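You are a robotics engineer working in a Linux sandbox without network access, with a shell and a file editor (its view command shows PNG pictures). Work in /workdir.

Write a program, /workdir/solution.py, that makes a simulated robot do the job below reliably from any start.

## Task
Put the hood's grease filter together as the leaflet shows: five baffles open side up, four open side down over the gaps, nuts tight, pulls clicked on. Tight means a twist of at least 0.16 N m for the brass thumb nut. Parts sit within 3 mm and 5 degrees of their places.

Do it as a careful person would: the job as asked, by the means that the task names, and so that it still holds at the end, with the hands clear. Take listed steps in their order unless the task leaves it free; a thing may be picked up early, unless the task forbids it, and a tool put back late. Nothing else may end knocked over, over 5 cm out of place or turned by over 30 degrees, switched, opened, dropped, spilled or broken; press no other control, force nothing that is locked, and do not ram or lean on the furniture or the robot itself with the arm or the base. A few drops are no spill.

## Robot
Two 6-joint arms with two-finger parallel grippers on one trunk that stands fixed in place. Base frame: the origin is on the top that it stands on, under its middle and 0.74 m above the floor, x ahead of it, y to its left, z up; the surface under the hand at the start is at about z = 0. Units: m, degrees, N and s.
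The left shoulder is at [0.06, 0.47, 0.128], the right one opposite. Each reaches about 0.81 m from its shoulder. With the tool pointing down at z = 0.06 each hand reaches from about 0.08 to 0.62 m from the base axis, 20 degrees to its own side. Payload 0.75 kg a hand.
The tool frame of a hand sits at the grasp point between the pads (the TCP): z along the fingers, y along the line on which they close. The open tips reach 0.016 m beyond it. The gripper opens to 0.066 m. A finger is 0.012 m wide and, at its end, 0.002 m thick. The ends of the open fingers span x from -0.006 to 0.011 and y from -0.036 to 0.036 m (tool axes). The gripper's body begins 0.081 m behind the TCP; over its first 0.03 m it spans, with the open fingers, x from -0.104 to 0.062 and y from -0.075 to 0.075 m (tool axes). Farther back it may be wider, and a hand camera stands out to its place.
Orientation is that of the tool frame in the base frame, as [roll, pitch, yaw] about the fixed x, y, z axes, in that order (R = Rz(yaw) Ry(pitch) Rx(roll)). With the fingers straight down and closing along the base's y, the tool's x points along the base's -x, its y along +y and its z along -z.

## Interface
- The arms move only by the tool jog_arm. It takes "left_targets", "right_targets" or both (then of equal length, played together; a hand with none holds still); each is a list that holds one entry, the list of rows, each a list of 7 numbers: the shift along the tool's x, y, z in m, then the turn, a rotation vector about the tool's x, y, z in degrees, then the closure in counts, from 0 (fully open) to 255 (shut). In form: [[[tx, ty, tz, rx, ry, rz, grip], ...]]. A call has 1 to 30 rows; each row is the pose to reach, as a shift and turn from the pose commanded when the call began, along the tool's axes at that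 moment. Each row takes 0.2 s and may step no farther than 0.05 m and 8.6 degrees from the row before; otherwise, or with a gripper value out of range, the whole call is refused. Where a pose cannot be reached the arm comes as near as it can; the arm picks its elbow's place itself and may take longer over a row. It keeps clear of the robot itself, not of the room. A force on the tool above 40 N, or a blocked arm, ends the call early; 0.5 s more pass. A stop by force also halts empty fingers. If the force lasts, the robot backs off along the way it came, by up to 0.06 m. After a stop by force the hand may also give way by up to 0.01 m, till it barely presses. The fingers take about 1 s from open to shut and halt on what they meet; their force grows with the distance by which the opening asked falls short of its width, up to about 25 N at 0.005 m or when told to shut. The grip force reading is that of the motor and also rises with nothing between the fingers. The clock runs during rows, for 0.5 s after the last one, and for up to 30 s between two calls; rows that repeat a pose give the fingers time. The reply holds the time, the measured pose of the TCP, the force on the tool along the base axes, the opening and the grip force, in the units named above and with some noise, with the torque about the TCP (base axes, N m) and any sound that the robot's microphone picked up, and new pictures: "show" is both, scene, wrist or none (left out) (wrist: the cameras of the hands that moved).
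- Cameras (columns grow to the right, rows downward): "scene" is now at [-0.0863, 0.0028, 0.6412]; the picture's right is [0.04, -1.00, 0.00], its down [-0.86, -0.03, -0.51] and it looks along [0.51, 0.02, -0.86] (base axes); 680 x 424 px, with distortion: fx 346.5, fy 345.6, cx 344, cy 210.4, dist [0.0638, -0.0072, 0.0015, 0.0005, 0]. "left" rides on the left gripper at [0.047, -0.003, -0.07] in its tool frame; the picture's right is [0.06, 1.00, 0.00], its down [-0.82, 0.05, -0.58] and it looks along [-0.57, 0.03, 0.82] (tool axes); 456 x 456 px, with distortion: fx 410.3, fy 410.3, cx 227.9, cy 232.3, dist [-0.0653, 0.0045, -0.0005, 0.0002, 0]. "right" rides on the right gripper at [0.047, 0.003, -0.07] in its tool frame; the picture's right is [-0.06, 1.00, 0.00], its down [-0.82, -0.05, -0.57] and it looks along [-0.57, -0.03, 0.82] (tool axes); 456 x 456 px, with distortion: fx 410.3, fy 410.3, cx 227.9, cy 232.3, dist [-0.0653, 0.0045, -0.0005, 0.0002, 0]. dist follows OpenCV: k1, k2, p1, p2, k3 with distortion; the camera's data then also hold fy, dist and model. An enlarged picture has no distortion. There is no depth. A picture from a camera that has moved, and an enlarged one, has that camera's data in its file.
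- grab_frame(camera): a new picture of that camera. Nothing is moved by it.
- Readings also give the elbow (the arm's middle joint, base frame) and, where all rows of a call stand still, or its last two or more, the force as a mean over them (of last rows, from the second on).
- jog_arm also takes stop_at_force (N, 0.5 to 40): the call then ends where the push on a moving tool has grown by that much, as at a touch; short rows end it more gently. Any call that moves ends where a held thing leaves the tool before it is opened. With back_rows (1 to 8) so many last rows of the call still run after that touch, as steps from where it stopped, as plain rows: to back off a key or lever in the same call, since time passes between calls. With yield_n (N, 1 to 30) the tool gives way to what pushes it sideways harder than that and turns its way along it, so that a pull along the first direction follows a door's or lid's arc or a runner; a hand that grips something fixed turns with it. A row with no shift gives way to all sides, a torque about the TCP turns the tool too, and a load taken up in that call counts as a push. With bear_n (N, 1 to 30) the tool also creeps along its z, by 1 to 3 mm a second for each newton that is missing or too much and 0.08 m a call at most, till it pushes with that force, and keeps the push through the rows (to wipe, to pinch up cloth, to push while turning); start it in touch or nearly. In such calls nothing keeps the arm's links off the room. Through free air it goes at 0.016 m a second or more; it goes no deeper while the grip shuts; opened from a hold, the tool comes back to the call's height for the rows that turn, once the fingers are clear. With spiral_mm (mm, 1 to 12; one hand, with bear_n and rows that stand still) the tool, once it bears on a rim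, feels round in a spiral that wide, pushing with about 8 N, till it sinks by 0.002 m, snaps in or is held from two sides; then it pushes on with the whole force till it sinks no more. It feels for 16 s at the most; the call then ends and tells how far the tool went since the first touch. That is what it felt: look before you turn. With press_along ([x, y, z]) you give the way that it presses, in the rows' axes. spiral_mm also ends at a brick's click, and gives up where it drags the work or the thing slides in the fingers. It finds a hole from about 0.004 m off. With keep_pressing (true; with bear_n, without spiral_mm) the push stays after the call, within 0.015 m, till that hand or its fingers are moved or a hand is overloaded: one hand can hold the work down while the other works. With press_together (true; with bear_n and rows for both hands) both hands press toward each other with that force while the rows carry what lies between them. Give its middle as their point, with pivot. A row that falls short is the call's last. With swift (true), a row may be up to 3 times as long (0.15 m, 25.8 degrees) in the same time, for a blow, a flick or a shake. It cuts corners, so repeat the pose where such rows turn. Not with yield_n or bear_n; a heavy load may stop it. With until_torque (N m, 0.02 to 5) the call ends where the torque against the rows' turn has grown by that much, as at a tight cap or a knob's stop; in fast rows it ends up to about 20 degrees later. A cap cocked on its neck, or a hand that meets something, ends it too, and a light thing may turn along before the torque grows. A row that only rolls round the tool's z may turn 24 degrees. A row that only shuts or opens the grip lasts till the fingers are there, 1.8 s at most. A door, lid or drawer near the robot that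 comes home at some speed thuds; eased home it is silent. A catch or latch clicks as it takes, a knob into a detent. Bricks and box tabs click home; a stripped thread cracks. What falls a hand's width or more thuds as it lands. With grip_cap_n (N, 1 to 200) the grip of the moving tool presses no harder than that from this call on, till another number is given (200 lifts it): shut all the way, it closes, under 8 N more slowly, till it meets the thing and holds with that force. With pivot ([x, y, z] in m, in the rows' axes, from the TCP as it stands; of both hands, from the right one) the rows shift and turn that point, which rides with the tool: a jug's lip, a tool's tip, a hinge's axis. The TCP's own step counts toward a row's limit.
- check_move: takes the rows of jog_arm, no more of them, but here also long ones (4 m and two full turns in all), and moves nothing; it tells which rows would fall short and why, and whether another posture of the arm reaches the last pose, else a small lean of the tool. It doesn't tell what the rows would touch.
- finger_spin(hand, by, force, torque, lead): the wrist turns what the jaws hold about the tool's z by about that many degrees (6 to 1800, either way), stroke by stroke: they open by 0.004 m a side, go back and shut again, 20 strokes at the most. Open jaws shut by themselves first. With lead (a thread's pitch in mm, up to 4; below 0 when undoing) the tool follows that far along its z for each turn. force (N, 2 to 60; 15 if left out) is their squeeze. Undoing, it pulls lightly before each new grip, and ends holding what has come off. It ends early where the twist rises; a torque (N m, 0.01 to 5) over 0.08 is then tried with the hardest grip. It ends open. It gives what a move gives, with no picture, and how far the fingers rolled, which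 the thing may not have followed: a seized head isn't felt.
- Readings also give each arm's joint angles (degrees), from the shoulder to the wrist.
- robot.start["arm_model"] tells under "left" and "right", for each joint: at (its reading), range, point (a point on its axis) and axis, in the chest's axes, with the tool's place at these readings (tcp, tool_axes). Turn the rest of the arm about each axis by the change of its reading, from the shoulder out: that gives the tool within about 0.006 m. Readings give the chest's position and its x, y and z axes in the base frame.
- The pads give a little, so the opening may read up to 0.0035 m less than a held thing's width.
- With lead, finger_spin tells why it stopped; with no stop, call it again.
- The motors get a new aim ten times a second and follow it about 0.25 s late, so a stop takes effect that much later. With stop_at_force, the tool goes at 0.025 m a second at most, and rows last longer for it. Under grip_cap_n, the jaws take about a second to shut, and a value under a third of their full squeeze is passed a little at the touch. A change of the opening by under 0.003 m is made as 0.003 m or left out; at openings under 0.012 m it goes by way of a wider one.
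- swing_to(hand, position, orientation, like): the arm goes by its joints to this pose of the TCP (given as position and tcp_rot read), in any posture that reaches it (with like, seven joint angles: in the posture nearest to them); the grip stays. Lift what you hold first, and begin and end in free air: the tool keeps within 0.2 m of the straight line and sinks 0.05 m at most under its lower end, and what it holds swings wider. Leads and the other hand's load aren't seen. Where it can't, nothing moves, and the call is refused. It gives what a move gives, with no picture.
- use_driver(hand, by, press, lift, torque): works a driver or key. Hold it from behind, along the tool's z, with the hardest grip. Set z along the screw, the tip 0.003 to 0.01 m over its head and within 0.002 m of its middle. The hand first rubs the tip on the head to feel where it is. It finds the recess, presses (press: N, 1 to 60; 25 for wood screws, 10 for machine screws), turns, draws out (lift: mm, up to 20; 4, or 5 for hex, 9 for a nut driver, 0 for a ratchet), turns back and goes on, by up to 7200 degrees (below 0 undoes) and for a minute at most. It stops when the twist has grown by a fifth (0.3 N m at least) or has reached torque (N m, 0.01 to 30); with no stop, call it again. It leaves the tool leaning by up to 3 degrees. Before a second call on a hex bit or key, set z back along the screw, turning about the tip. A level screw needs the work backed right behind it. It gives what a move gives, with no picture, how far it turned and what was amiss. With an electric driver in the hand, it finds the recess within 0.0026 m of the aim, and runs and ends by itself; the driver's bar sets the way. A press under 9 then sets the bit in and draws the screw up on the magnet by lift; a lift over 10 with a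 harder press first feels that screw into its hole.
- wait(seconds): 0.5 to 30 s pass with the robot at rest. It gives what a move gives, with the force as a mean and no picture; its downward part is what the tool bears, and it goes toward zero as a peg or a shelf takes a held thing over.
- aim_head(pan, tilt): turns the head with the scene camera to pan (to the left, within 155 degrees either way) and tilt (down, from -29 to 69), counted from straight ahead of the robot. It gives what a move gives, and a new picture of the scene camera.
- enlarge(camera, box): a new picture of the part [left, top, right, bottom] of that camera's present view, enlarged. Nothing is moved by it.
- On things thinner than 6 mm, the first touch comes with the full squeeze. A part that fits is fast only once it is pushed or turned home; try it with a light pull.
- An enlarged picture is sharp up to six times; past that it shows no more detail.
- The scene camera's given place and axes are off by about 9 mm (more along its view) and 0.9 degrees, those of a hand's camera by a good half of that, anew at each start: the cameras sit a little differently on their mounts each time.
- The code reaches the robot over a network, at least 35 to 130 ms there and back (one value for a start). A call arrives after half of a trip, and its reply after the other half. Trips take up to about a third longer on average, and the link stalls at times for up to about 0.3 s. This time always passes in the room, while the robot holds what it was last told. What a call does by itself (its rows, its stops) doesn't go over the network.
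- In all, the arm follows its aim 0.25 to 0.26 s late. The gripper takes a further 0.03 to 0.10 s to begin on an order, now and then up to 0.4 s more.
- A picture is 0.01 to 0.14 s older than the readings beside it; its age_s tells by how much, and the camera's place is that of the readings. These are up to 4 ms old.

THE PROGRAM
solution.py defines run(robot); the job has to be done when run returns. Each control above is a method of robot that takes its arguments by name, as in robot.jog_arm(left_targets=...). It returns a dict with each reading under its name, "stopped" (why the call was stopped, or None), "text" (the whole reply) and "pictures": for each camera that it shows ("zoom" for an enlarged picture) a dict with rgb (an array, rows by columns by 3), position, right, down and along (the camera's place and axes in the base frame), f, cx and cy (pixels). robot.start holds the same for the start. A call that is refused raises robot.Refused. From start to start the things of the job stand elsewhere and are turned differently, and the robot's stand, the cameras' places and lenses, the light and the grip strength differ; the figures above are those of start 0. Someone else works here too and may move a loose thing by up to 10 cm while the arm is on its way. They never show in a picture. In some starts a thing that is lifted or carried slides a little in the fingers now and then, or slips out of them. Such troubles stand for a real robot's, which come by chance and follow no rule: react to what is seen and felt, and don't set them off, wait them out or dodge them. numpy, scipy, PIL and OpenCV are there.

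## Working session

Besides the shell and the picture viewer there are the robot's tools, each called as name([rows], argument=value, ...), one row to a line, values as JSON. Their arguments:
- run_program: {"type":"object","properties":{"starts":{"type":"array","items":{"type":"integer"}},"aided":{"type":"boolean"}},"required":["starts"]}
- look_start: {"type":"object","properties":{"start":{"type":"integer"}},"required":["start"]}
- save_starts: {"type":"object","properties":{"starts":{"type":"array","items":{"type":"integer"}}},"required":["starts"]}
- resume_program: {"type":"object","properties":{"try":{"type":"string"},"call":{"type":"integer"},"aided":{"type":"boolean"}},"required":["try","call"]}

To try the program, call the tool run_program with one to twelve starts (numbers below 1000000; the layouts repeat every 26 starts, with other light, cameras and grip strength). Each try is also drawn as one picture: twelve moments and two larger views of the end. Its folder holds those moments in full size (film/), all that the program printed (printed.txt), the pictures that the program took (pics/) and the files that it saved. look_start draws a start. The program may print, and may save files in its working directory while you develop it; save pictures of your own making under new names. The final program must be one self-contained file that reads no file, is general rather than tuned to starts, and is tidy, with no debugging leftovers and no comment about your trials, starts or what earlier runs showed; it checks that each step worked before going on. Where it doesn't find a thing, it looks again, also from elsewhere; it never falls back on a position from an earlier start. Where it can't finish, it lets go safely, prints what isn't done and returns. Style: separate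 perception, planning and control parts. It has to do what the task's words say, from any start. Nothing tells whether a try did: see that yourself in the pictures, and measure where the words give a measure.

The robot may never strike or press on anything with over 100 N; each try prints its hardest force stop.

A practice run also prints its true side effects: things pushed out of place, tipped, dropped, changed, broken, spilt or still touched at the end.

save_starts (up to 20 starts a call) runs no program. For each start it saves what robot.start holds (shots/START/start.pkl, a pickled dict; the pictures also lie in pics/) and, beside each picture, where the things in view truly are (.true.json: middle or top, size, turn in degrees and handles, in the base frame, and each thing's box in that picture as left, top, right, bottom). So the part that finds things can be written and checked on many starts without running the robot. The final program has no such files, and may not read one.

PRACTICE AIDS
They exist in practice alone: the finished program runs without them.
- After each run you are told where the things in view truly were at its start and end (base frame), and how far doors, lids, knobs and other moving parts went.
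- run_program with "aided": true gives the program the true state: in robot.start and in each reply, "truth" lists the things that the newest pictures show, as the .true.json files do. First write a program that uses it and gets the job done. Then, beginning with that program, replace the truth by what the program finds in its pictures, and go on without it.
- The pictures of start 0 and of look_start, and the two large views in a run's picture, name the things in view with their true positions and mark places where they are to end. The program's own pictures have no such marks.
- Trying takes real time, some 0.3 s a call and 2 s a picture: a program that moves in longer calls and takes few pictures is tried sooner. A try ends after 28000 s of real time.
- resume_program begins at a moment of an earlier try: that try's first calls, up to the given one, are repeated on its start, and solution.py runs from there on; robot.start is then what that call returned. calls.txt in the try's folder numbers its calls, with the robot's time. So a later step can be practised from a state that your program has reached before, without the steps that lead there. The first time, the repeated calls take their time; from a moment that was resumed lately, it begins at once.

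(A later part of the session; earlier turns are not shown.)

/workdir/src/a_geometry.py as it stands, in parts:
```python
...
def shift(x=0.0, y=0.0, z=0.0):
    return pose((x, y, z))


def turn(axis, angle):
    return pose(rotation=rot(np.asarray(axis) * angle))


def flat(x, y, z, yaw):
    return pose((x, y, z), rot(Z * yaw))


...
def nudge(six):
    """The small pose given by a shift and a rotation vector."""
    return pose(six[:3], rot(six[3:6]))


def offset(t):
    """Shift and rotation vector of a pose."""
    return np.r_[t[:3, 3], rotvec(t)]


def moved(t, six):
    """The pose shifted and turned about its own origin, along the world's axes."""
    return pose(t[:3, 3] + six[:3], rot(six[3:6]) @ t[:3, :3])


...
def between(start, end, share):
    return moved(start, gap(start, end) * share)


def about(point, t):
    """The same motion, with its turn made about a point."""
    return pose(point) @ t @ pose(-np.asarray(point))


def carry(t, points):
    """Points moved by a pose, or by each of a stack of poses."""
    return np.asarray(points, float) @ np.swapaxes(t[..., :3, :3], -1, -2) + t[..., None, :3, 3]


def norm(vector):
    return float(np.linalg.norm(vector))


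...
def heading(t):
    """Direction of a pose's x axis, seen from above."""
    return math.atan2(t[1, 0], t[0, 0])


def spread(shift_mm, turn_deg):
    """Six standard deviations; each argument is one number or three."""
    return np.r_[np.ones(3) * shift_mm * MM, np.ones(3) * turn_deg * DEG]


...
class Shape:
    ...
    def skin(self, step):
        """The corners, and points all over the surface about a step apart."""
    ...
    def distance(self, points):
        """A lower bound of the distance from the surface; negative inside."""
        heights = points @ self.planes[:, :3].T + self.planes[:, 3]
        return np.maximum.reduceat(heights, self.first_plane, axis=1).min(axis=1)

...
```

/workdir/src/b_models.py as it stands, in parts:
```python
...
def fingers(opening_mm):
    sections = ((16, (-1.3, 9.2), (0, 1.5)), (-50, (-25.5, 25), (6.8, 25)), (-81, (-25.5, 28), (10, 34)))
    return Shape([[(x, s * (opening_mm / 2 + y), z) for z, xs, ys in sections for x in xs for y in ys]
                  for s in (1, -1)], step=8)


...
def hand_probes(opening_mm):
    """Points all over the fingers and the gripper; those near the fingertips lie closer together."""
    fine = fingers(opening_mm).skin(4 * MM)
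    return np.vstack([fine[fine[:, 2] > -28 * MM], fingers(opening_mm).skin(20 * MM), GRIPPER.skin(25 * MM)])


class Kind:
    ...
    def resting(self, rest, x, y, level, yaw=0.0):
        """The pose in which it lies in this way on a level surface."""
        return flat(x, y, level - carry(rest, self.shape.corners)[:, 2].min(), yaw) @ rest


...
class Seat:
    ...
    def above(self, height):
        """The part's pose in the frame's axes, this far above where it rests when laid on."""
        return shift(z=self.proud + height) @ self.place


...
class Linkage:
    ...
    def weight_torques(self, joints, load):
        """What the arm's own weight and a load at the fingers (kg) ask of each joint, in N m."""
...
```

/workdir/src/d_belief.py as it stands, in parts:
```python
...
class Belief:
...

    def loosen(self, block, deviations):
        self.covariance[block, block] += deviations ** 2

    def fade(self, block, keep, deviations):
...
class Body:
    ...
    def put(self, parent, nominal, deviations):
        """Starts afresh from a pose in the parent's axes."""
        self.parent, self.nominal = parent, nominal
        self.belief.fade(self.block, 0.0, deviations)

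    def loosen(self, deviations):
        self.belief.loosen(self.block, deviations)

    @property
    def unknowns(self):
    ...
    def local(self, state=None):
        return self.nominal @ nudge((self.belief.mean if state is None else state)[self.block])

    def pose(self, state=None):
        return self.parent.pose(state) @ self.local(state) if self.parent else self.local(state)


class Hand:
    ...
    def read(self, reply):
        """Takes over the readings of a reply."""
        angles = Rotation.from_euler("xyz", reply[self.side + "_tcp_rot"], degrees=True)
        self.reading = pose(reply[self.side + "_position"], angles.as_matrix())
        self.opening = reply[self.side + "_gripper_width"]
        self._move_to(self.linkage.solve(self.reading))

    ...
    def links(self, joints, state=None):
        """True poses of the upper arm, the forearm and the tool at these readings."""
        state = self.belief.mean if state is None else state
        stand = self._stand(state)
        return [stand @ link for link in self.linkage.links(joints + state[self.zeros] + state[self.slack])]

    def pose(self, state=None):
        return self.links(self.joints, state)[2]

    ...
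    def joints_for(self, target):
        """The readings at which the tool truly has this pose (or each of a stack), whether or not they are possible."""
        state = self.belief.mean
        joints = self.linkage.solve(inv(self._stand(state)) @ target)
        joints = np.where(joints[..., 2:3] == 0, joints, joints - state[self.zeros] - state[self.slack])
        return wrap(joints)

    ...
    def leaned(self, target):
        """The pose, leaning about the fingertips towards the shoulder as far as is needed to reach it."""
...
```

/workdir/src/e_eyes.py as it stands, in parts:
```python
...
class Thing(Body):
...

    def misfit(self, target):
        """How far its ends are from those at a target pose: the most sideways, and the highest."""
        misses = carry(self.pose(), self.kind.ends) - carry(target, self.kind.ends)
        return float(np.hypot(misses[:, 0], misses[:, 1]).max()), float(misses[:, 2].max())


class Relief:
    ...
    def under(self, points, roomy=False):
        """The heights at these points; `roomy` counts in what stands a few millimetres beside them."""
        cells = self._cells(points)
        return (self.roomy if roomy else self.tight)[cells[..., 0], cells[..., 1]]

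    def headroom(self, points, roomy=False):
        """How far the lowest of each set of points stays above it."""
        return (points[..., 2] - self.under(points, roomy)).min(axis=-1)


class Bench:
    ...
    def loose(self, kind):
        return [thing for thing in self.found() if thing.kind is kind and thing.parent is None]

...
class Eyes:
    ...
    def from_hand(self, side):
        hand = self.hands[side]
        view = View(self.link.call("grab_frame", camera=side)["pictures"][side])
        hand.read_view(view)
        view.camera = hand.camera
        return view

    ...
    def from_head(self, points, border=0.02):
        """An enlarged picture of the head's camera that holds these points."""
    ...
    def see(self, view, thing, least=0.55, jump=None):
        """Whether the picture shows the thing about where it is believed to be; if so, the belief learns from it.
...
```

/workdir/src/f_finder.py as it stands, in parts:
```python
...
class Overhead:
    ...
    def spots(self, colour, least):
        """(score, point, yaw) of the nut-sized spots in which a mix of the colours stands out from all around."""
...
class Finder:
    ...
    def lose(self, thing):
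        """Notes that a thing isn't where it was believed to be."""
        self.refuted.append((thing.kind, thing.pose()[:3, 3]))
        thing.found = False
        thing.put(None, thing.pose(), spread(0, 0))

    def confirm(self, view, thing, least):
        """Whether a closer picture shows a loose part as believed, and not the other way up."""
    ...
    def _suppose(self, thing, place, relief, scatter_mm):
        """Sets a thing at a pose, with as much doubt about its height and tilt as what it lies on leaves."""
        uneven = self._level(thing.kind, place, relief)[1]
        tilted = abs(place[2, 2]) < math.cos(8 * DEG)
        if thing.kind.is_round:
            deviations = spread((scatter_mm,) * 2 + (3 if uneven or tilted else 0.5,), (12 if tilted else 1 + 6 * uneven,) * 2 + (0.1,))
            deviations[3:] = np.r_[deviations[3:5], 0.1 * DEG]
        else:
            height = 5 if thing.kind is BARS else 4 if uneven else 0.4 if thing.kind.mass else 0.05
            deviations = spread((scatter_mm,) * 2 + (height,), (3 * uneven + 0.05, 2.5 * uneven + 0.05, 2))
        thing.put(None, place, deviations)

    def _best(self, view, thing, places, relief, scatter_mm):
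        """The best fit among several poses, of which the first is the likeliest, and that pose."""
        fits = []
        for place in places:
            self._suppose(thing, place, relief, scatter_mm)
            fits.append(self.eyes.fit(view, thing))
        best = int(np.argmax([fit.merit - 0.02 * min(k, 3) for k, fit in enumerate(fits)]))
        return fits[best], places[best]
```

```bash
cd /workdir; python - <<'E'
p='src/d_belief.py'; s=open(p).read()
s=s.replace('''    def loosen(self, block, deviations):
        self.covariance[block, block] += deviations ** 2
''','''    def loosen(self, block, deviations, axes=np.eye(3)):
        """Adds doubt along and about the given axes."""
        modes = np.kron(np.eye(2), axes) * deviations
        self.covariance[np.ix_(block, block)] += modes @ modes.T
''')
s=s.replace('''    def loosen(self, deviations):
        self.belief.loosen(self.block, deviations)
''','''    def loosen(self, deviations):
        """Adds doubt along and about its own axes."""
        self.belief.loosen(self.block, deviations)
''')
open(p,'w').write(s)
p='src/e_eyes.py'; s=open(p).read()
s=s.replace('''    def misfit(self, target):''','''    def set_loose(self, place, deviations):
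        """Starts afresh from a pose in the room; the doubt is along its heading, across it and upward."""
        self.put(None, place, spread(0, 0))
        self.belief.loosen(self.block, deviations, place[:3, :3].T @ rot(Z * heading(place)))

    def misfit(self, target):''')
open(p,'w').write(s)
p='src/f_finder.py'; s=open(p).read()
a=s.index('        if thing.kind.is_round:\n            deviations'); b=s.index('    def _best')
s=s[:a]+'''        if thing.kind.is_round:
            height, turns = (3, (10, 10, 18)) if tilted else (3, (7, 7, 0.1)) if uneven else (0.5, (1, 1, 0.1))
        else:
            height, turns = (4, (3, 2.5, 2)) if uneven or tilted else (0.4 if thing.kind.mass else 0.05, (0.05, 0.05, 2))
        thing.set_loose(place, spread((scatter_mm, scatter_mm, 5 if thing.kind is BARS else height), turns))

'''+s[b:]
s=s.replace('''        thing.put(None, thing.pose(), spread(0, 0))
''','''        thing.set_loose(thing.pose(), spread(0, 0))
''')
open(p,'w').write(s)
E
cat > src/g_planner.py <<'E'
# ======================================================================================
# Planning
# ======================================================================================

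OTHER = dict(zip(SIDES, SIDES[::-1]))
HOPELESS = 1000.0


class Setback(Exception):
    """A step didn't work out. The job goes on from what is seen afterwards."""


class Holds:
    """For one arm and a part at one pose, the cheapest way to hold it with each of some grips.

    `cost` is per grip. `tool` is the tool's pose for it, and `place` the one of the part's equivalent poses that
    goes with it. A part that is picked up may be taken at a slant, since it turns as the fingers shut.
    """

    SLANTS = np.radians([0, -7, 7, -14, 14])

    def __init__(self, hand, kind, place, grips, relief, picking=False, most_tilt=38 * DEG):
        slants = self.SLANTS if picking else self.SLANTS[:1]
        places = place @ kind.symmetries
        tools = places[:, None] @ grips[:, None, None] @ np.array([about(PINCH, turn(X, a)) for a in slants])
        tilt = np.arccos(np.clip(-tools[..., 2, 2], -1, 1))
        cost = np.where(tilt <= most_tilt, (tilt / (24 * DEG)) ** 2 + (slants / (10 * DEG)) ** 2, HOPELESS)
        cost[cost < HOPELESS] += self._strain(hand, tools[cost < HOPELESS])
        opening = kind.width + (WIDE_PLAY if picking else NARROW_PLAY)
        cost[cost < HOPELESS] += hindrance(relief, tools[cost < HOPELESS], opening)
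        rows = np.arange(len(grips))
        spin, slant = np.unravel_index(cost.reshape(len(grips), -1).argmin(axis=1), cost.shape[1:])
        self.tool, self.place = tools[rows, spin, slant], places[spin]
        self.cost = cost[rows, spin, slant] + (kind.mass * 9.81 * grips[:, 0, 3] / 0.04) ** 2

    @staticmethod
    def _strain(hand, tools):
        """The cost of joints near their ends at these poses, above them and on the way in."""
        leeway = np.minimum(hand.leeway(tools), hand.leeway(shift(z=0.03) @ tools))
        leeway[:, 2] += 3 * DEG * (leeway[:, 2] > 0)
        leeway = np.minimum(leeway.min(axis=1), np.delete(hand.leeway(tools @ shift(z=-0.06)), 2, axis=1).min(axis=1))
        roll = np.abs(hand.joints_for(tools)[:, 5])
        return np.where(leeway > 0, 0.6 * (1 - leeway / (6 * DEG)).clip(0) + 0.03 * roll, HOPELESS)


WIDE_PLAY, NARROW_PLAY = 14 * MM, 8 * MM


def hindrance(relief, tools, opening):
    """The cost of coming close to other things with the hand at each of these poses."""
    probes = hand_probes(round(opening / MM))
    points = carry(tools, probes) - np.outer(probes[:, 2] < -45 * MM, Z * 8 * MM)
    tight, roomy = relief.headroom(points), relief.headroom(points, roomy=True)
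    return np.where(tight > -2.5 * MM, 0.5 * (0.5 - tight / MM).clip(0) + 1.0 * (roomy < -2.5 * MM), HOPELESS)


def can_share(kind, grips, others):
    """Whether two hands can hold a part together, for each grip, each other grip and each of the part's symmetries.

    They come from opposite sides, with the fingers apart or crossed.
    """
    first, second = grips[:, None, None], (kind.symmetries @ others[:, None])[None]
    facing, along = ((first[..., :3, k] * second[..., :3, k]).sum(axis=-1) for k in (2, 1))
    apart = np.linalg.norm(carry(first, [PINCH]) - carry(second, [PINCH]), axis=-1)[..., 0]
    return (facing < -0.45) & ((apart > 28 * MM) | (np.abs(along) < 0.15))


class Ways:
    """The costs of getting a part of one kind to a seat: directly, from hand to hand, or set down in between."""

    HANDOVER, RELAY = 4.0, 3.0

    def __init__(self, bench, kind, grips):
        self.bench, self.kind, self.grips, self.relief = bench, kind, grips, bench.relief()
        self.sharing = np.where(can_share(kind, grips, grips).any(axis=2), self.HANDOVER, HOPELESS)
        if kind.is_round:
            self.sharing += 2 + 3 * (1 + np.outer(grips[:, 2, 2], grips[:, 2, 2]))
        self.spots = [(self.holds(place, self.relief), self.holds(place, self.relief, picking=True))
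                      for place in self._free_places()]

    def holds(self, place, relief, **options):
        return {side: Holds(hand, self.kind, place, self.grips, relief, **options)
                for side, hand in self.bench.hands.items()}

    def _free_places(self):
        """Poses on level, empty spots: some between the arms, and some before each of them."""
        kind, chosen = self.kind, []
        half = np.abs(kind.shape.corners[:, :2]).max(axis=0) + 12 * MM
        footprint = np.array([(x, y, 0) for x in np.linspace(-half[0], half[0], math.ceil(half[0] / (4 * MM)))
                              for y in np.linspace(-half[1], half[1], 7)])
        yaws = [0] if kind.is_round else [0, math.pi / 2]
        places = np.array([flat(x, y, 0, yaw) for x in np.arange(0.11, 0.46, 0.012)
                           for y in np.arange(-0.42, 0.42, 0.012) for yaw in yaws])
        heights = self.relief.under(carry(places, footprint))
        places[:, 2, 3] = heights.max(axis=1)
        free = (np.ptp(heights, axis=1) < MM) & (places[:, 2, 3] < 11 * MM)
        free &= (np.abs(carry(inv(self.bench.frame.pose()), places[:, :3, 3])[:, :2]) > 0.14).any(axis=1)
        places = places[free]
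        for anchor in [(0.22, 0.0)] * (6 if kind.is_round else 2) + [(0.3, 0.27), (0.3, -0.27)]:
            if len(places):
                chosen.append(places[np.linalg.norm(places[:, :2, 3] - anchor, axis=1).argmin()])
                places = places[np.linalg.norm(places[:, :2, 3] - chosen[-1][:2, 3], axis=1) > 0.03]
        return [kind.resting(rest, *place[:3, 3], heading(place)) for place in chosen
                for rest in kind.rests[:1 if kind.is_round else 2]]

    def _unseen(self, hand):
        """The cost of grips with which the hand's camera sees neither end of the part."""
        ends = carry(np.linalg.inv(self.grips @ hand.camera.nominal), self.kind.ends)
        return 2.0 * ~(np.abs(ends[..., 1]) < 0.5 * ends[..., 2]).any(axis=1)

    def to(self, seat):
        """For each side and grip, what it costs to go on directly, by the other hand, and by way of each spot."""
        at_seat = self.holds(self.bench.frame.pose() @ seat.above(0), self.relief, most_tilt=32 * DEG)
        direct = {side: 1.5 * at_seat[side].cost + self._unseen(hand) for side, hand in self.bench.hands.items()}
        best = direct
        for _ in range(3):
            onward = [self.RELAY + min((picks[side].cost + best[side]).min() for side in SIDES) for _, picks in self.spots]
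            options = {side: np.array([direct[side], (self.sharing + best[OTHER[side]]).min(axis=1),
                                       *(puts[side].cost + rest for (puts, _), rest in zip(self.spots, onward))])
                       for side in SIDES}
            best = {side: options[side].min(axis=0) for side in SIDES}
        return options, at_seat


class Planner:
    """Chooses which part goes where, by which hand and way."""

    def __init__(self, bench):
        self.bench, self.hands = bench, bench.hands
        self.random = np.random.default_rng(0)
        turns = Rotation.random(8000, random_state=0).as_matrix()
        self.meeting_poses = np.array([pose(self.random.uniform((0.18, -0.1, 0.16), (0.36, 0.1, 0.28)), r) for r in turns])

    def _whim(self, thing, count):
        """Random costs that grow with a thing's setbacks, so that what failed isn't simply repeated."""
        return self.random.random(count) * thing.setbacks

    def next_pick(self, seats, later_seats):
        """The seat to fill next, the part for it, the side, and the tool's pose and the part's pose for the pick.

        The parts are shared out over the seats of later steps too.
        """
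        kind = seats[0].kind
        things, wanted = self.bench.loose(kind), seats + [seat for seat in later_seats if seat.kind is kind]
        ways = Ways(self.bench, kind, kind.grips)
        onward = np.array([[ways.to(seat)[0][side].min(axis=0) for side in SIDES] for seat in wanted])
        picks = [ways.holds(thing.pose(), self.bench.relief([thing]), picking=True) for thing in things]
        taking = np.array([[holds[side].cost + self._whim(thing, len(kind.grips)) + thing.setbacks for side in SIDES]
                           for thing, holds in zip(things, picks)])
        total = (taking[:, None] + onward[None]).reshape(len(things), len(wanted), -1)
        cheapest = total.min(axis=2).clip(max=HOPELESS)
        pairs = zip(*linear_sum_assignment(cheapest + 100 * (np.arange(len(wanted)) >= len(seats))))
        cost, i, j = min((cheapest[i, j], i, j) for i, j in pairs if j < len(seats))
        if cost >= HOPELESS:
            i, j = np.unravel_index(cheapest[:, :len(seats)].argmin(), (len(things), len(seats)))
        if cheapest[i, j] >= HOPELESS:
            raise Setback(f"no {kind.name} can be taken and brought to its seat")
        side, grip = divmod(int(total[i, j].argmin()), len(kind.grips))
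        holds = picks[i][SIDES[side]]
        return wanted[j], things[i], SIDES[side], holds.tool[grip], holds.place[grip]

    def next_move(self, side, thing, seat):
        """What to do with a held part: ("seat", its pose there), ("pass", meeting) or ("set down", its pose)."""
        kind, grip = thing.kind, inv(thing.local())
        ways = Ways(self.bench, kind, np.array([*kind.grips, grip]))
        options, at_seat = ways.to(seat)
        costs = options[side][:, -1]
        costs[2:] = np.minimum(costs[2:], [HOPELESS / 2 + puts[side].cost[-1] for puts, _ in ways.spots])
        for choice in np.argsort(costs):
            if costs[choice] >= HOPELESS:
                break
            if choice == 0:
                return "seat", at_seat[side].place[-1]
            if choice > 1:
                return "set down", ways.spots[choice - 2][0][side].place[-1]
            taking = (ways.sharing[-1] + options[OTHER[side]].min(axis=0))[:-1]
            meeting = self._meeting(side, thing, [kind.grips[k] for k in np.argsort(taking)[:12] if taking[k] < HOPELESS])
            if meeting:
                return "pass", meeting
        raise Setback(f"there is no way on with the {kind.name} in the {side} hand")

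    def _meeting(self, side, thing, grips):
        """The giver's tool pose and the taker's grip for passing a part on, or None."""
        kind, held, relief = thing.kind, inv(thing.local()), self.bench.relief()
        giver, taker = self.hands[side], self.hands[OTHER[side]]
        probes = hand_probes(round((kind.width + WIDE_PLAY) / MM))
        for grip in grips:
            found = []
            for other in (kind.symmetries @ grip)[can_share(kind, held[None], grip[None])[0, 0]]:
                between_hands = inv(held) @ other
                points = carry(between_hands, probes)
                if min(fingers(round(kind.width / MM)).distance(points).min(), GRIPPER.distance(points).min() - 0.01) < 2.5 * MM:
                    continue
                giving, taking = self.meeting_poses, self.meeting_poses @ between_hands
                leeway = np.min([hand.leeway(tools @ shift(z=-back)).min(axis=1) for back in (0, 0.08)
                                 for hand, tools in ((giver, giving), (taker, taking))], axis=0)
                effort = sum(np.abs(hand.joints_for(tools)[:, [3, 5]]).sum(axis=1)
                             for hand, tools in ((giver, giving), (taker, taking)))
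                cost = 3 * (1 - leeway / (20 * DEG)).clip(0) + 0.25 * effort + 8 * giving[:, 2, 3]
                for k in np.argsort(np.where(leeway > 4 * DEG, cost, np.inf))[:min(40, (leeway > 4 * DEG).sum())]:
                    points = np.vstack([carry(giving[k], probes), carry(taking[k], probes),
                                        carry(giving[k] @ thing.local(), kind.shape.corners)])
                    if relief.headroom(points, roomy=True) > 0.04:
                        found.append((cost[k], giving[k], other))
                        break
            if found:
                return min(found, key=lambda option: option[0])[1:]
        return None

    def frame_pull(self):
        """How to draw the frame closer, so that the far studs are in easy reach: side, grip and way, or None."""
        frame, relief = self.bench.frame, self.bench.relief([self.bench.frame])
        for way in np.arange(40, 9, -3) * MM:
            end = frame.pose() @ shift(-way)
            swept = carry(end, [(-0.136 - s, y, 0) for s in np.arange(-way, 0.012, 0.003) for y in np.arange(-0.144, 0.145, 0.003)])
            studs = end @ np.array([shift(-0.121, y, 0.054) @ turn(Y, math.pi) for y in (-0.1, 0.1)])
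            waists = np.max([np.where(hand.leeway(studs)[:, 2] > 0, hand.leeway(studs)[:, 0], 0) for hand in self.hands.values()], axis=0)
            if relief.under(swept).max() > 0 or waists.min() < 2.5 * DEG or end[0, 3] < 0.3:
                continue
            costs = np.array([sum(Holds(hand, FRAMES, place, FRAMES.grips, relief).cost for place in (frame.pose(), end))
                              for hand in self.hands.values()])
            side, grip = np.unravel_index(costs.argmin(), costs.shape)
            if costs.min() < HOPELESS:
                return SIDES[side], FRAMES.grips[grip], way
        return None

    def upright_hand(self, point, opening, without):
        """The side that comes down on a point most nearly upright, and the range of roll that is free there."""
        relief, options = self.bench.relief(without), []
        for side, hand in self.hands.items():
            joints = hand.joints_for(hand.leaned(pose(point, turn(Y, math.pi))))
            rolls = np.arange(-168, 169, 6) * DEG
            tools = np.array([hand.links(np.r_[joints[:5], roll])[2] for roll in rolls])
            free = (hindrance(relief, tools, opening) < HOPELESS) & (hand.linkage.leeway(joints)[:5].min() > 0)
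            runs = [[roll for _, roll in run] for ok, run in itertools.groupby(zip(free, rolls), lambda pair: pair[0]) if ok]
            if runs:
                run = max(runs, key=len)
                options.append((-tools[0, 2, 2] + 1e-4 * len(run), side, (run[0], run[-1])))
        if not options:
            raise Setback("neither hand can come down on the place")
        return max(options)[1:]

    def viewpoint(self, side, point, distance, yaw, lean):
        """Joint angles at which the hand's camera looks at a point, or at the nearest place that it can."""
        hand = self.hands[side]
        tool = turn(Z, yaw) @ turn(Y, math.pi + lean)
        camera = tool @ hand.camera.nominal
        tool[:3, 3] = point - distance * camera[:3, 2] - camera[:3, 3]
        home = hand.linkage.shoulder * [0, 0.6, 0] + [0.27, 0, max(tool[2, 3], 0.12)]
        tools = np.array([pose(tool[:3, 3] + share * (home - tool[:3, 3]), tool) for share in np.linspace(0, 1, 30)])
        clear = self.bench.relief().headroom(carry(tools, hand_probes(66)), roomy=True) > 0.03
        return hand.joints_for(tools[np.argmax(clear & (hand.leeway(tools).min(axis=1) > 2 * DEG))])

    def path(self, side, start, goal):
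        """Joint angles that lead from start to goal clear of the things, the leaflet and the other arm."""
        hand, other = self.hands[side], self.hands[OTHER[side]]
        relief, probes = self.bench.relief(), hand_probes(round(hand.opening / MM))[::2]
        solids = other.solids(other.joints)
        if self.bench.held(side):
            probes = np.vstack([probes, carry(self.bench.held(side).local(), self.bench.held(side).shape.skin(15 * MM))])
        if self.bench.held(other.side):
            solids.append((self.bench.held(other.side).shape, self.bench.held(other.side).pose()))

        def room(joints):
            points = carry(hand.links(joints)[2], probes)
            return min(relief.headroom(points, roomy=True), *(shape.distance(carry(inv(at), points)).min() for shape, at in solids))

        def stretch(a, b):
            return list(np.linspace(a, b, 2 + int(np.abs((b - a) * [1, 1, 1, 0.5, 0.5, 0.35]).max() / (1.5 * DEG)))[1:])

        needed = min(25 * MM, room(start) - 2 * MM, room(goal) - 2 * MM)
        for attempt in range(400):
            via = (start + goal) / 2 + self.random.normal(size=6) * min(attempt, 100) * 0.008 * np.array([0.6, 0.5, 0.7, 1, 1, 2])
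            via = via.clip(hand.linkage.lowest, hand.linkage.highest) if attempt else via
            path = stretch(start, via) + stretch(via, goal)
            if all(room(path[k]) >= needed for k in self.random.permutation(len(path))):
                return path
        raise Setback(f"there is no free way for the {side} arm")
E
cat > src/h_arm.py <<'E'
# ======================================================================================
# Control: one arm
# ======================================================================================

class Link:
    """Passes calls to the robot and their readings to the hands."""

    def __init__(self, robot, hands):
        self.robot, self.hands, self.reply = robot, hands, robot.start

    def call(self, name, **arguments):
        try:
            reply = getattr(self.robot, name)(**arguments)
        except self.robot.Refused as refusal:
            raise Setback(f"{name} was refused: {refusal}") from refusal
        if "left_position" in reply:
            self.reply = reply
            for hand in self.hands.values():
                hand.read(reply)
        return reply


class Arm:
    """Moves one arm. Its joints are soft and rub, so each command allows for the sag and friction expected.

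    `goal` holds the joint angles at which it is meant to be, and `aim` the pose last commanded for them.
    """

    ROW_SHIFT, ROW_TURN, ROW_ROLL = 0.042, 7.4 * DEG, 23 * DEG

    def __init__(self, link, hand):
        self.link, self.hand, self.side = link, hand, hand.side
        self.closure, self.load = 0, 0.0
        self.bias = np.zeros(6)
        self.lose_track()

    def softness(self, joints):
        """How far each joint rests beyond its command, and by how much friction can hold it to either side."""
        torques = self.hand.linkage.weight_torques(joints, self.load)
        sag = np.radians([0, 0.133, 0.16, 0.6, 0.6, 0] * torques) + self.bias
        return sag, np.radians([0.13, 0.15 + 0.07 * abs(torques[1]), 0.4, 0.17, 0.25, 0.15])

    def lose_track(self):
        """Guesses the commanded pose from the readings, after a call that went its own way."""
        self.goal = self.hand.joints
        self.aim = self.hand.linkage.tool(self.goal - self.softness(self.goal)[0])
        self.tracked = False

    def regain_track(self):
        """Sets the commanded pose outright. The tool has to be in free air."""
        angles = Rotation.from_matrix(self.aim[:3, :3]).as_euler("xyz", degrees=True)
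        self.link.call("swing_to", hand=self.side, position=self.aim[:3, 3].tolist(), orientation=angles.tolist(),
                       like=self.link.reply[self.side + "_joint angles"])
        self.tracked = True

    def _jog(self, steps, **options):
        rows = [[*map(float, step[:3]), *(float(angle) / DEG for angle in step[3:]), self.closure] for step in steps]
        reply = self.link.call("jog_arm", **{self.side + "_targets": [rows]}, **options)
        return reply["stopped"] or ("out of reach" if "out of reach" in reply["text"] else None)

    def _play(self, commands):
        """Sends joint commands as rows."""
        for first in range(0, len(commands), 22):
            poses = [self.hand.linkage.tool(joints) for joints in commands[first:first + 22]]
            stopped = self._jog([offset(inv(self.aim) @ p) for p in poses])
            if stopped:
                self.lose_track()
                raise Setback(f"the {self.side} arm stopped: {stopped}")
            self.aim = poses[-1]

    def follow(self, path, pace=1.0):
        """Runs along a list of joint angles, with a gentle start and stop."""
        path = np.vstack([self.goal, *path])
        steps = [gap(a, b) for a, b in itertools.pairwise(map(self.hand.linkage.tool, path))]
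        rows = np.cumsum([0] + [1e-6 + max(norm(s[:3]) / self.ROW_SHIFT, norm(s[3:]) / self.ROW_TURN) for s in steps])
        count = math.ceil(rows[-1] / pace) + 2
        speeds = np.minimum(np.minimum(np.arange(count) + 1, count - np.arange(count)), 3)
        marks = np.cumsum(np.r_[0, speeds]) / speeds.sum() * rows[-1]
        points = np.column_stack([np.interp(marks, rows, angles) for angles in path.T])
        commands = []
        for before, joints in itertools.pairwise(points):
            sag, friction = self.softness(joints)
            commands.append(joints - sag + friction * np.tanh((joints - before) / (0.03 * DEG)))
        self.goal = path[-1]
        self._play(commands)

    def intended(self):
        """The true pose at which the tool is meant to be."""
        return self.hand.links(self.goal)[2]

    def slide(self, *targets, pace=0.5):
        """Moves the tool along straight lines through true poses."""
        path = []
        for start, end in itertools.pairwise([self.intended(), *targets]):
            step = gap(start, end)
            count = math.ceil(max(norm(step[:3]) / (10 * MM), norm(step[3:]) / (3 * DEG), 0.1))
            path += [self.hand.joints_for(self.hand.leaned(moved(start, step * (k + 1) / count))) for k in range(count)]
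        self.follow(path, pace)

    def learn_sag(self):
        """Takes in by how much the joints missed their goal. The tool has to be in free air."""
        self.bias += 0.6 * np.clip(self.hand.joints - self.goal, -0.8 * DEG, 0.8 * DEG)
        self.goal = self.hand.joints

    def roll(self, angle, **options):
        """Rolls the tool about its own axis. Returns whether it was stopped on the way."""
        count = math.ceil(abs(angle) / self.ROW_ROLL)
        stopped = self._jog([np.r_[0, 0, 0, 0, 0, share] for share in np.linspace(0, angle, count + 1)[1:]], **options)
        if stopped:
            self.aim, self.tracked = self.hand.reading, False
            self.goal = np.r_[self.goal[:5], self.hand.joints[5]]
        else:
            self.aim = self.aim @ turn(Z, angle)
            self.goal = self.goal + [0, 0, 0, 0, 0, angle]
        return bool(stopped)

    def twist(self):
        """The torque that resists a forward roll, in N m, with the wrist's own friction."""
        return -float(self.hand.reading[:3, 2] @ self.link.reply[self.side + "_ft_torque"])

    def ask_opening(self, width):
        """Sets the opening that the next rows ask for."""
        self.closure = int(np.clip(round(255 * (1 - width / FULL_OPENING)), 0, 255))

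    def open_to(self, width):
        self.ask_opening(width)
        if self._jog([np.zeros(6)]):
            self.lose_track()
E
rm src/g_arm.py
cat > src/i_skills.py <<'E'
# ======================================================================================
# Control: the steps of the work
# ======================================================================================

class Skills:
    """The handling steps. Each looks before it acts, checks its result and raises a Setback if that is wrong."""

    SLIDE_IN_HAND = spread((6, 0.3, 4), (0.5, 5, 0.5))
    FRAME_NUDGE = spread((5, 5, 0), (0, 0, 1.2))
    SEATED = 2.5 * MM
    WANTED_TWIST, LEAST_TWIST = 0.25, 0.19

    def __init__(self, link, bench, eyes, finder, planner):
        self.link, self.bench, self.eyes, self.finder, self.planner = link, bench, eyes, finder, planner
        self.arms = {side: Arm(link, hand) for side, hand in bench.hands.items()}
        self.frame = bench.frame

    # --- getting about

    def travel(self, side, joints):
        arm = self.arms[side]
        if np.abs(arm.goal - joints).max() > 0.1 * DEG:
            if not arm.tracked:
                arm.regain_track()
            arm.follow(self.planner.path(side, arm.goal, joints))

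    def park(self, side):
        self.travel(side, np.radians([58 * self.arms[side].hand.linkage.outward, -5, 100, 0, 85, 0]))

    def go_to(self, side, tool):
        """Brings a hand to a pose in free air, with the other arm out of the way."""
        hand = self.arms[side].hand
        self.park(OTHER[side])
        self.travel(side, hand.joints_for(hand.leaned(tool)).clip(hand.linkage.lowest, hand.linkage.highest))

    def rise(self, side, back=0.0):
        """Draws the tool back along its own axis by `back`, and then up until it is above everything."""
        arm = self.arms[side]
        drawn = arm.intended() @ shift(z=-back)
        arm.slide(drawn, shift(z=max(0.0, 0.105 - drawn[2, 3])) @ drawn)

    # --- looking

    def see_frame(self, view):
        """Follows the frame, which the work may push about a little, by its edges and those of its bars."""
        self.frame.loosen(spread((0.2, 0.2, 0), (0, 0, 0.05)))
        seen = self.eyes.see(view, self.frame, 0.45, self.FRAME_NUDGE)
        for thing in self.bench.found():
            if thing.kind is BARS and thing.parent is self.frame:
                seen = self.eyes.see(view, thing, 0.6) or seen
        return seen

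    def grips(self, side, kind):
        """Whether the shut fingers stand as far apart as they do on a part of this kind."""
        return -4 * MM < self.arms[side].hand.opening - kind.width < 3 * MM

    def watch(self, side, thing, head=False):
        """Looks at a held part, which may have slid in the fingers, and at the frame."""
        if not self.grips(side, thing.kind):
            raise Setback(f"the {thing.kind.name} has left the {side} hand")
        views = [self.eyes.from_hand(side)]
        if head:
            views.append(self.eyes.from_head(carry(thing.pose(), thing.shape.corners), 0.04))
        for view in views:
            self.see_frame(view)
            self.eyes.see(view, thing, 0.5, self.SLIDE_IN_HAND)

    # --- picking up

    def _close_on(self, side, thing, grip):
        """Goes in to a grip with a last look on the way, shuts the fingers and takes the part as held."""
        arm, hand = self.arms[side], self.arms[side].hand
        arm.slide(thing.pose() @ grip @ shift(z=-0.028))
        if not self.eyes.see(self.eyes.from_hand(side), thing, 0.5, spread((4, 4, 1), (1, 1, 2))):
            raise Setback(f"the {thing.kind.name} doesn't show between the fingers")
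        arm.learn_sag()
        arm.slide(thing.pose() @ grip, pace=0.25)
        x, _, z, _, pitch, _ = offset(inv(hand.pose()) @ thing.pose() @ grip)
        arm.open_to(0.0)
        if not self.grips(side, thing.kind):
            raise Setback(f"the {side} hand missed the {thing.kind.name}")
        square = pose(rotation=turn(X, math.atan2(grip[1, 2], abs(grip[1, 1]))))
        thing.put(hand, nudge([x, 0, z, 0, pitch, 0]) @ inv(grip @ about(PINCH, square)), spread((1, 0.4, 1), (0.7, 1, 0.5)))
        arm.load = thing.kind.mass

    def pick(self, side, thing, tool, place):
        """Picks a part up. Returns False, with the hand above it, if it lies so differently that the plan is void."""
        arm, spin = self.arms[side], inv(thing.pose()) @ place
        arm.ask_opening(thing.kind.width + WIDE_PLAY)
        self.go_to(side, tool @ shift(z=-0.09))
        thing.set_loose(thing.pose() @ spin, spread(0, 0))
        if not self.finder.confirm(self.eyes.from_hand(side), thing, max(0.5, 0.7 - 0.07 * thing.setbacks)):
            self.finder.lose(thing)
            raise Setback(f"the {thing.kind.name} isn't where it was")
        change = gap(place, thing.pose())
        if norm(change[:3]) > 8 * MM or norm(change[3:]) > 10 * DEG:
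            return False
        self._close_on(side, thing, inv(place) @ tool)
        self.rise(side)
        self.watch(side, thing)
        return True

    def pass_on(self, side, thing, giving, grip):
        """Hands a part to the other hand."""
        taker = self.arms[OTHER[side]]
        self.go_to(side, giving)
        self.watch(side, thing, head=True)
        taker.ask_opening(thing.kind.width + WIDE_PLAY + 4 * MM)
        self.travel(taker.side, taker.hand.joints_for(thing.pose() @ grip @ shift(z=-0.075)))
        taker.learn_sag()
        if not self.eyes.see(self.eyes.from_hand(taker.side), thing, 0.5, spread(4, 2)):
            raise Setback(f"the {thing.kind.name} doesn't show to the other hand")
        spin = max(thing.kind.symmetries, key=lambda s: abs(s[:3, 1] @ grip[:3, 1]) + 1e-6 * np.trace(s))
        thing.put(thing.parent, thing.local() @ spin, spread(1.5, 1))
        self._close_on(taker.side, thing, inv(spin) @ grip)
        giver = self.arms[side]
        giver.open_to(thing.kind.width + WIDE_PLAY + 4 * MM)
        giver.load = 0.0
        giver.slide(giver.intended() @ shift(z=-0.075))
        self.park(side)
        self.watch(taker.side, thing)

    # --- putting down

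    def _let_go(self, side, thing):
        arm, place = self.arms[side], thing.pose()
        arm.open_to(thing.kind.width + NARROW_PLAY)
        arm.load = 0.0
        thing.set_loose(place, spread((2, 2, 1.5), 1))
        self.rise(side, 0.04)

    def set_down(self, side, thing, place):
        """Lays a held part on a free spot."""
        arm = self.arms[side]
        self.go_to(side, shift(z=0.075) @ place @ inv(thing.local()))
        self.watch(side, thing)
        arm.slide(shift(z=0.012) @ place @ inv(thing.local()))
        self.watch(side, thing, head=True)
        arm.learn_sag()
        arm.slide(shift(z=-MM) @ place @ inv(thing.local()), pace=0.15)
        self._let_go(side, thing)
        thing.set_loose(place, spread((3, 3, 0.5), 1))

    def lay_in(self, side, thing, seat, place):
        """Lowers a held part into its seat. Returns False if it has slid so far that the plan is void."""
        arm, spin = self.arms[side], inv(self.frame.pose() @ seat.above(0)) @ place

        def goal(height):
            return self.frame.pose() @ seat.above(height) @ spin

        def tool(height):
            return goal(height) @ inv(thing.local())

        def sinks_to(height):
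            arm.slide(tool(height), pace=0.1)
            self.watch(side, thing)
            if thing.misfit(goal(height))[1] > 3.5 * MM:
                arm.slide(*(shift(r * math.cos(a), r * math.sin(a)) @ tool(height)
                            for r, a in zip([2.5 * MM] * 8 + [0], np.arange(9) * math.pi / 4)), pace=0.05)
                self.watch(side, thing)
            return thing.misfit(goal(height))[1] <= 3.5 * MM

        hover = seat.entry + 5 * MM
        self.go_to(side, tool(max(hover + 0.03, 0.09 - goal(0)[2, 3])))
        for _ in range(3):
            self.watch(side, thing)
            if arm.hand.leeway(np.array([tool(0), tool(hover)])).min() < -0.5 * DEG:
                self.rise(side)
                return False
            for attempt in range(4):
                arm.slide(tool(hover), pace=0.3)
                self.watch(side, thing, head=attempt == 0)
                arm.learn_sag()
                if thing.misfit(goal(hover))[0] < (0.8 + 0.2 * attempt) * MM:
                    break
            if (seat.entry < 12 * MM or sinks_to(seat.entry - 8 * MM)) and sinks_to(-1.5 * MM):
                break
            arm.slide(shift(z=hover + 0.01 - (inv(goal(0)) @ thing.pose())[2, 3] * 0) @ arm.intended())
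        else:
            raise Setback(f"the {seat.name} doesn't go into its seat")
        self._let_go(side, thing)
        if not self.sits(side, thing, seat, seat.above(0) @ spin):
            raise Setback(f"the {seat.name} doesn't lie in its seat")
        seat.thing = thing
        return True

    def sits(self, side, thing, seat, local):
        """Whether the hand's and the head's camera show a part at this pose in the frame. If not, it counts as loose."""
        thing.put(self.frame, local, spread((0.6, 0.6, 0.5), 0.3))
        seen = False
        for view in (self.eyes.from_hand(side), self.eyes.from_head(carry(thing.pose(), thing.shape.corners), 0.05)):
            self.see_frame(view)
            jump = spread((3, 3, 5), 8) if thing.kind.is_round else spread((2.5, 2.5, 8), (4, 3, 1))
            seen = self.eyes.see(view, thing, 0.42, jump) or seen
        if seen and max(thing.misfit(self.frame.pose() @ local)) < self.SEATED:
            return True
        thing.set_loose(thing.pose(), spread(2, 2))
        if not seen:
            self.finder.lose(thing)
        return False

    # --- work on the frame

    def draw_frame(self, side, grip, way):
        """Draws the frame towards the robot by its near rail."""
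        arm = self.arms[side]
        arm.ask_opening(FRAMES.width + WIDE_PLAY + 4 * MM)
        self.go_to(side, self.frame.pose() @ grip @ shift(z=-0.08))
        if not self.see_frame(self.eyes.from_hand(side)):
            raise Setback("the frame doesn't show")
        arm.slide(self.frame.pose() @ grip)
        arm.open_to(0.0)
        start, backward = arm.hand.pose(), -self.frame.pose()[:3, 0]
        for _ in range(2):
            left = way - gap(start, arm.hand.pose())[:3] @ backward
            arm.slide(pose(backward * np.clip(left, 0, way)) @ arm.intended(), pace=0.2)
        self.frame.set_loose(pose(gap(start, arm.hand.pose())[:3] * [1, 1, 0]) @ self.frame.pose(), spread((4, 4, 0.05), (0.05, 0.05, 2)))
        arm.slide(arm.hand.pose())
        arm.open_to(FRAMES.width + WIDE_PLAY + 4 * MM)
        self.rise(side, 0.04)
        self.see_frame(self.eyes.from_head(carry(self.frame.pose(), FRAME.corners)))
        self.see_frame(self.eyes.from_hand(side))

    def _upright(self, side, point, roll):
        """The tool's pose, as upright as can be, with its axis through a point 12 mm ahead of it, at this roll."""
        hand = self.arms[side].hand
        tool = hand.leaned(pose(point + 12 * MM * Z, turn(Y, math.pi)))
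        tool = hand.links(np.r_[hand.joints_for(tool)[:5], roll])[2]
        return pose(point - 12 * MM * tool[:3, 2], tool)

    def screw(self, seat):
        """Runs a nut down its stud, stroke by stroke, and tightens it."""
        nut, opening = seat.thing, NUTS.width + 11 * MM

        def centre():
            return (self.frame.pose() @ seat.place)[:3, 3] + 3 * MM * Z

        side, (first, last) = self.planner.upright_hand(centre() + 12 * MM * Z, opening, [nut])
        arm, stroke = self.arms[side], min(270, (last - first - 45 * DEG) // (45 * DEG) * 45) * DEG
        arm.ask_opening(opening)
        self.go_to(side, self._upright(side, centre() + 0.045 * Z, first))
        self.see_frame(self.eyes.from_hand(side))
        arm.slide(self._upright(side, centre() + 0.02 * Z, first))
        self.see_frame(self.eyes.from_hand(side))
        arm.learn_sag()
        friction, turned, twist = 0.04, 0.0, 0.0
        for count in itertools.count():
            if count % 3 == 0:
                self.see_frame(self.eyes.from_hand(side))
                arm.slide(self._upright(side, centre(), first), pace=0.2)
            arm.open_to(0.0)
            if not self.grips(side, NUTS):
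                seat.thing = None
                self.finder.lose(nut)
                raise Setback("the thumb nut isn't on its stud")
            if arm.roll(stroke, until_torque=0.06):
                twist = self._tighten(arm, last, friction)
            else:
                friction = arm.twist() if count == 0 else min(friction, arm.twist()) / 2 + arm.twist() / 2
            turned += arm.goal[5] - first
            arm.open_to(opening)
            if twist >= self.LEAST_TWIST or turned > 12 * 2 * math.pi:
                break
            arm.roll(first - arm.goal[5])
        self.rise(side, 0.03)
        if not self.sits(side, nut, seat, seat.place) or twist < self.LEAST_TWIST:
            nut.found = True
            nut.put(self.frame, seat.above(0), spread((0.6, 0.6, 3), 0.3))
            raise Setback("the thumb nut isn't tight on its bar")
        seat.done = True

    def _tighten(self, arm, last_roll, friction):
        """Turns on in small steps until the nut holds the wanted twist. Returns the highest twist reached."""
        highest = arm.twist() - friction
        for _ in range(10):
            if highest >= self.WANTED_TWIST or arm.goal[5] > last_roll - 2 * DEG:
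                break
            arm.follow([arm.goal + [0, 0, 0, 0, 0, min(max((self.WANTED_TWIST - highest) * 50, 3), 8) * DEG]])
            highest = max(highest, arm.twist() - friction)
        arm.follow([arm.goal - [0, 0, 0, 0, 0, 3 * DEG]])
        return highest

    def press(self, seat):
        """Pushes a pull down with the shut fingertips until it is heard to snap on."""
        pull = seat.thing

        def tool(height):
            top = (self.frame.pose() @ seat.place)[:3, 3] + (14 * MM + height) * Z
            return self._upright(side, top, roll) @ shift(-FINGER_MIDDLE, 0, -4 * MM)

        side, rolls = self.planner.upright_hand(pull.pose()[:3, 3] + 0.03 * Z, 0.0, [pull])
        arm, roll = self.arms[side], np.clip(self.arms[side].goal[5], *rolls)
        arm.ask_opening(0.0)
        self.go_to(side, tool(0.04))
        for height in (0.012, 0.005):
            self.see_frame(self.eyes.from_hand(side))
            arm.learn_sag()
            arm.slide(tool(height), pace=0.3)
        for depth in np.arange(4, 29, 3) * MM:
            arm.slide(tool(-depth), pace=0.1)
            if seat.done := any(sound in self.link.reply["text"] for sound in ("snap", "click")):
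                break
        arm.slide(tool(0.02))
        arm.ask_opening(FULL_OPENING)
        self.rise(side)
        if not self.sits(side, pull, seat, seat.place) and not seat.done:
            seat.thing = None
        if not seat.done:
            raise Setback("the pull didn't snap on")
E
```

```text
(no output)
```

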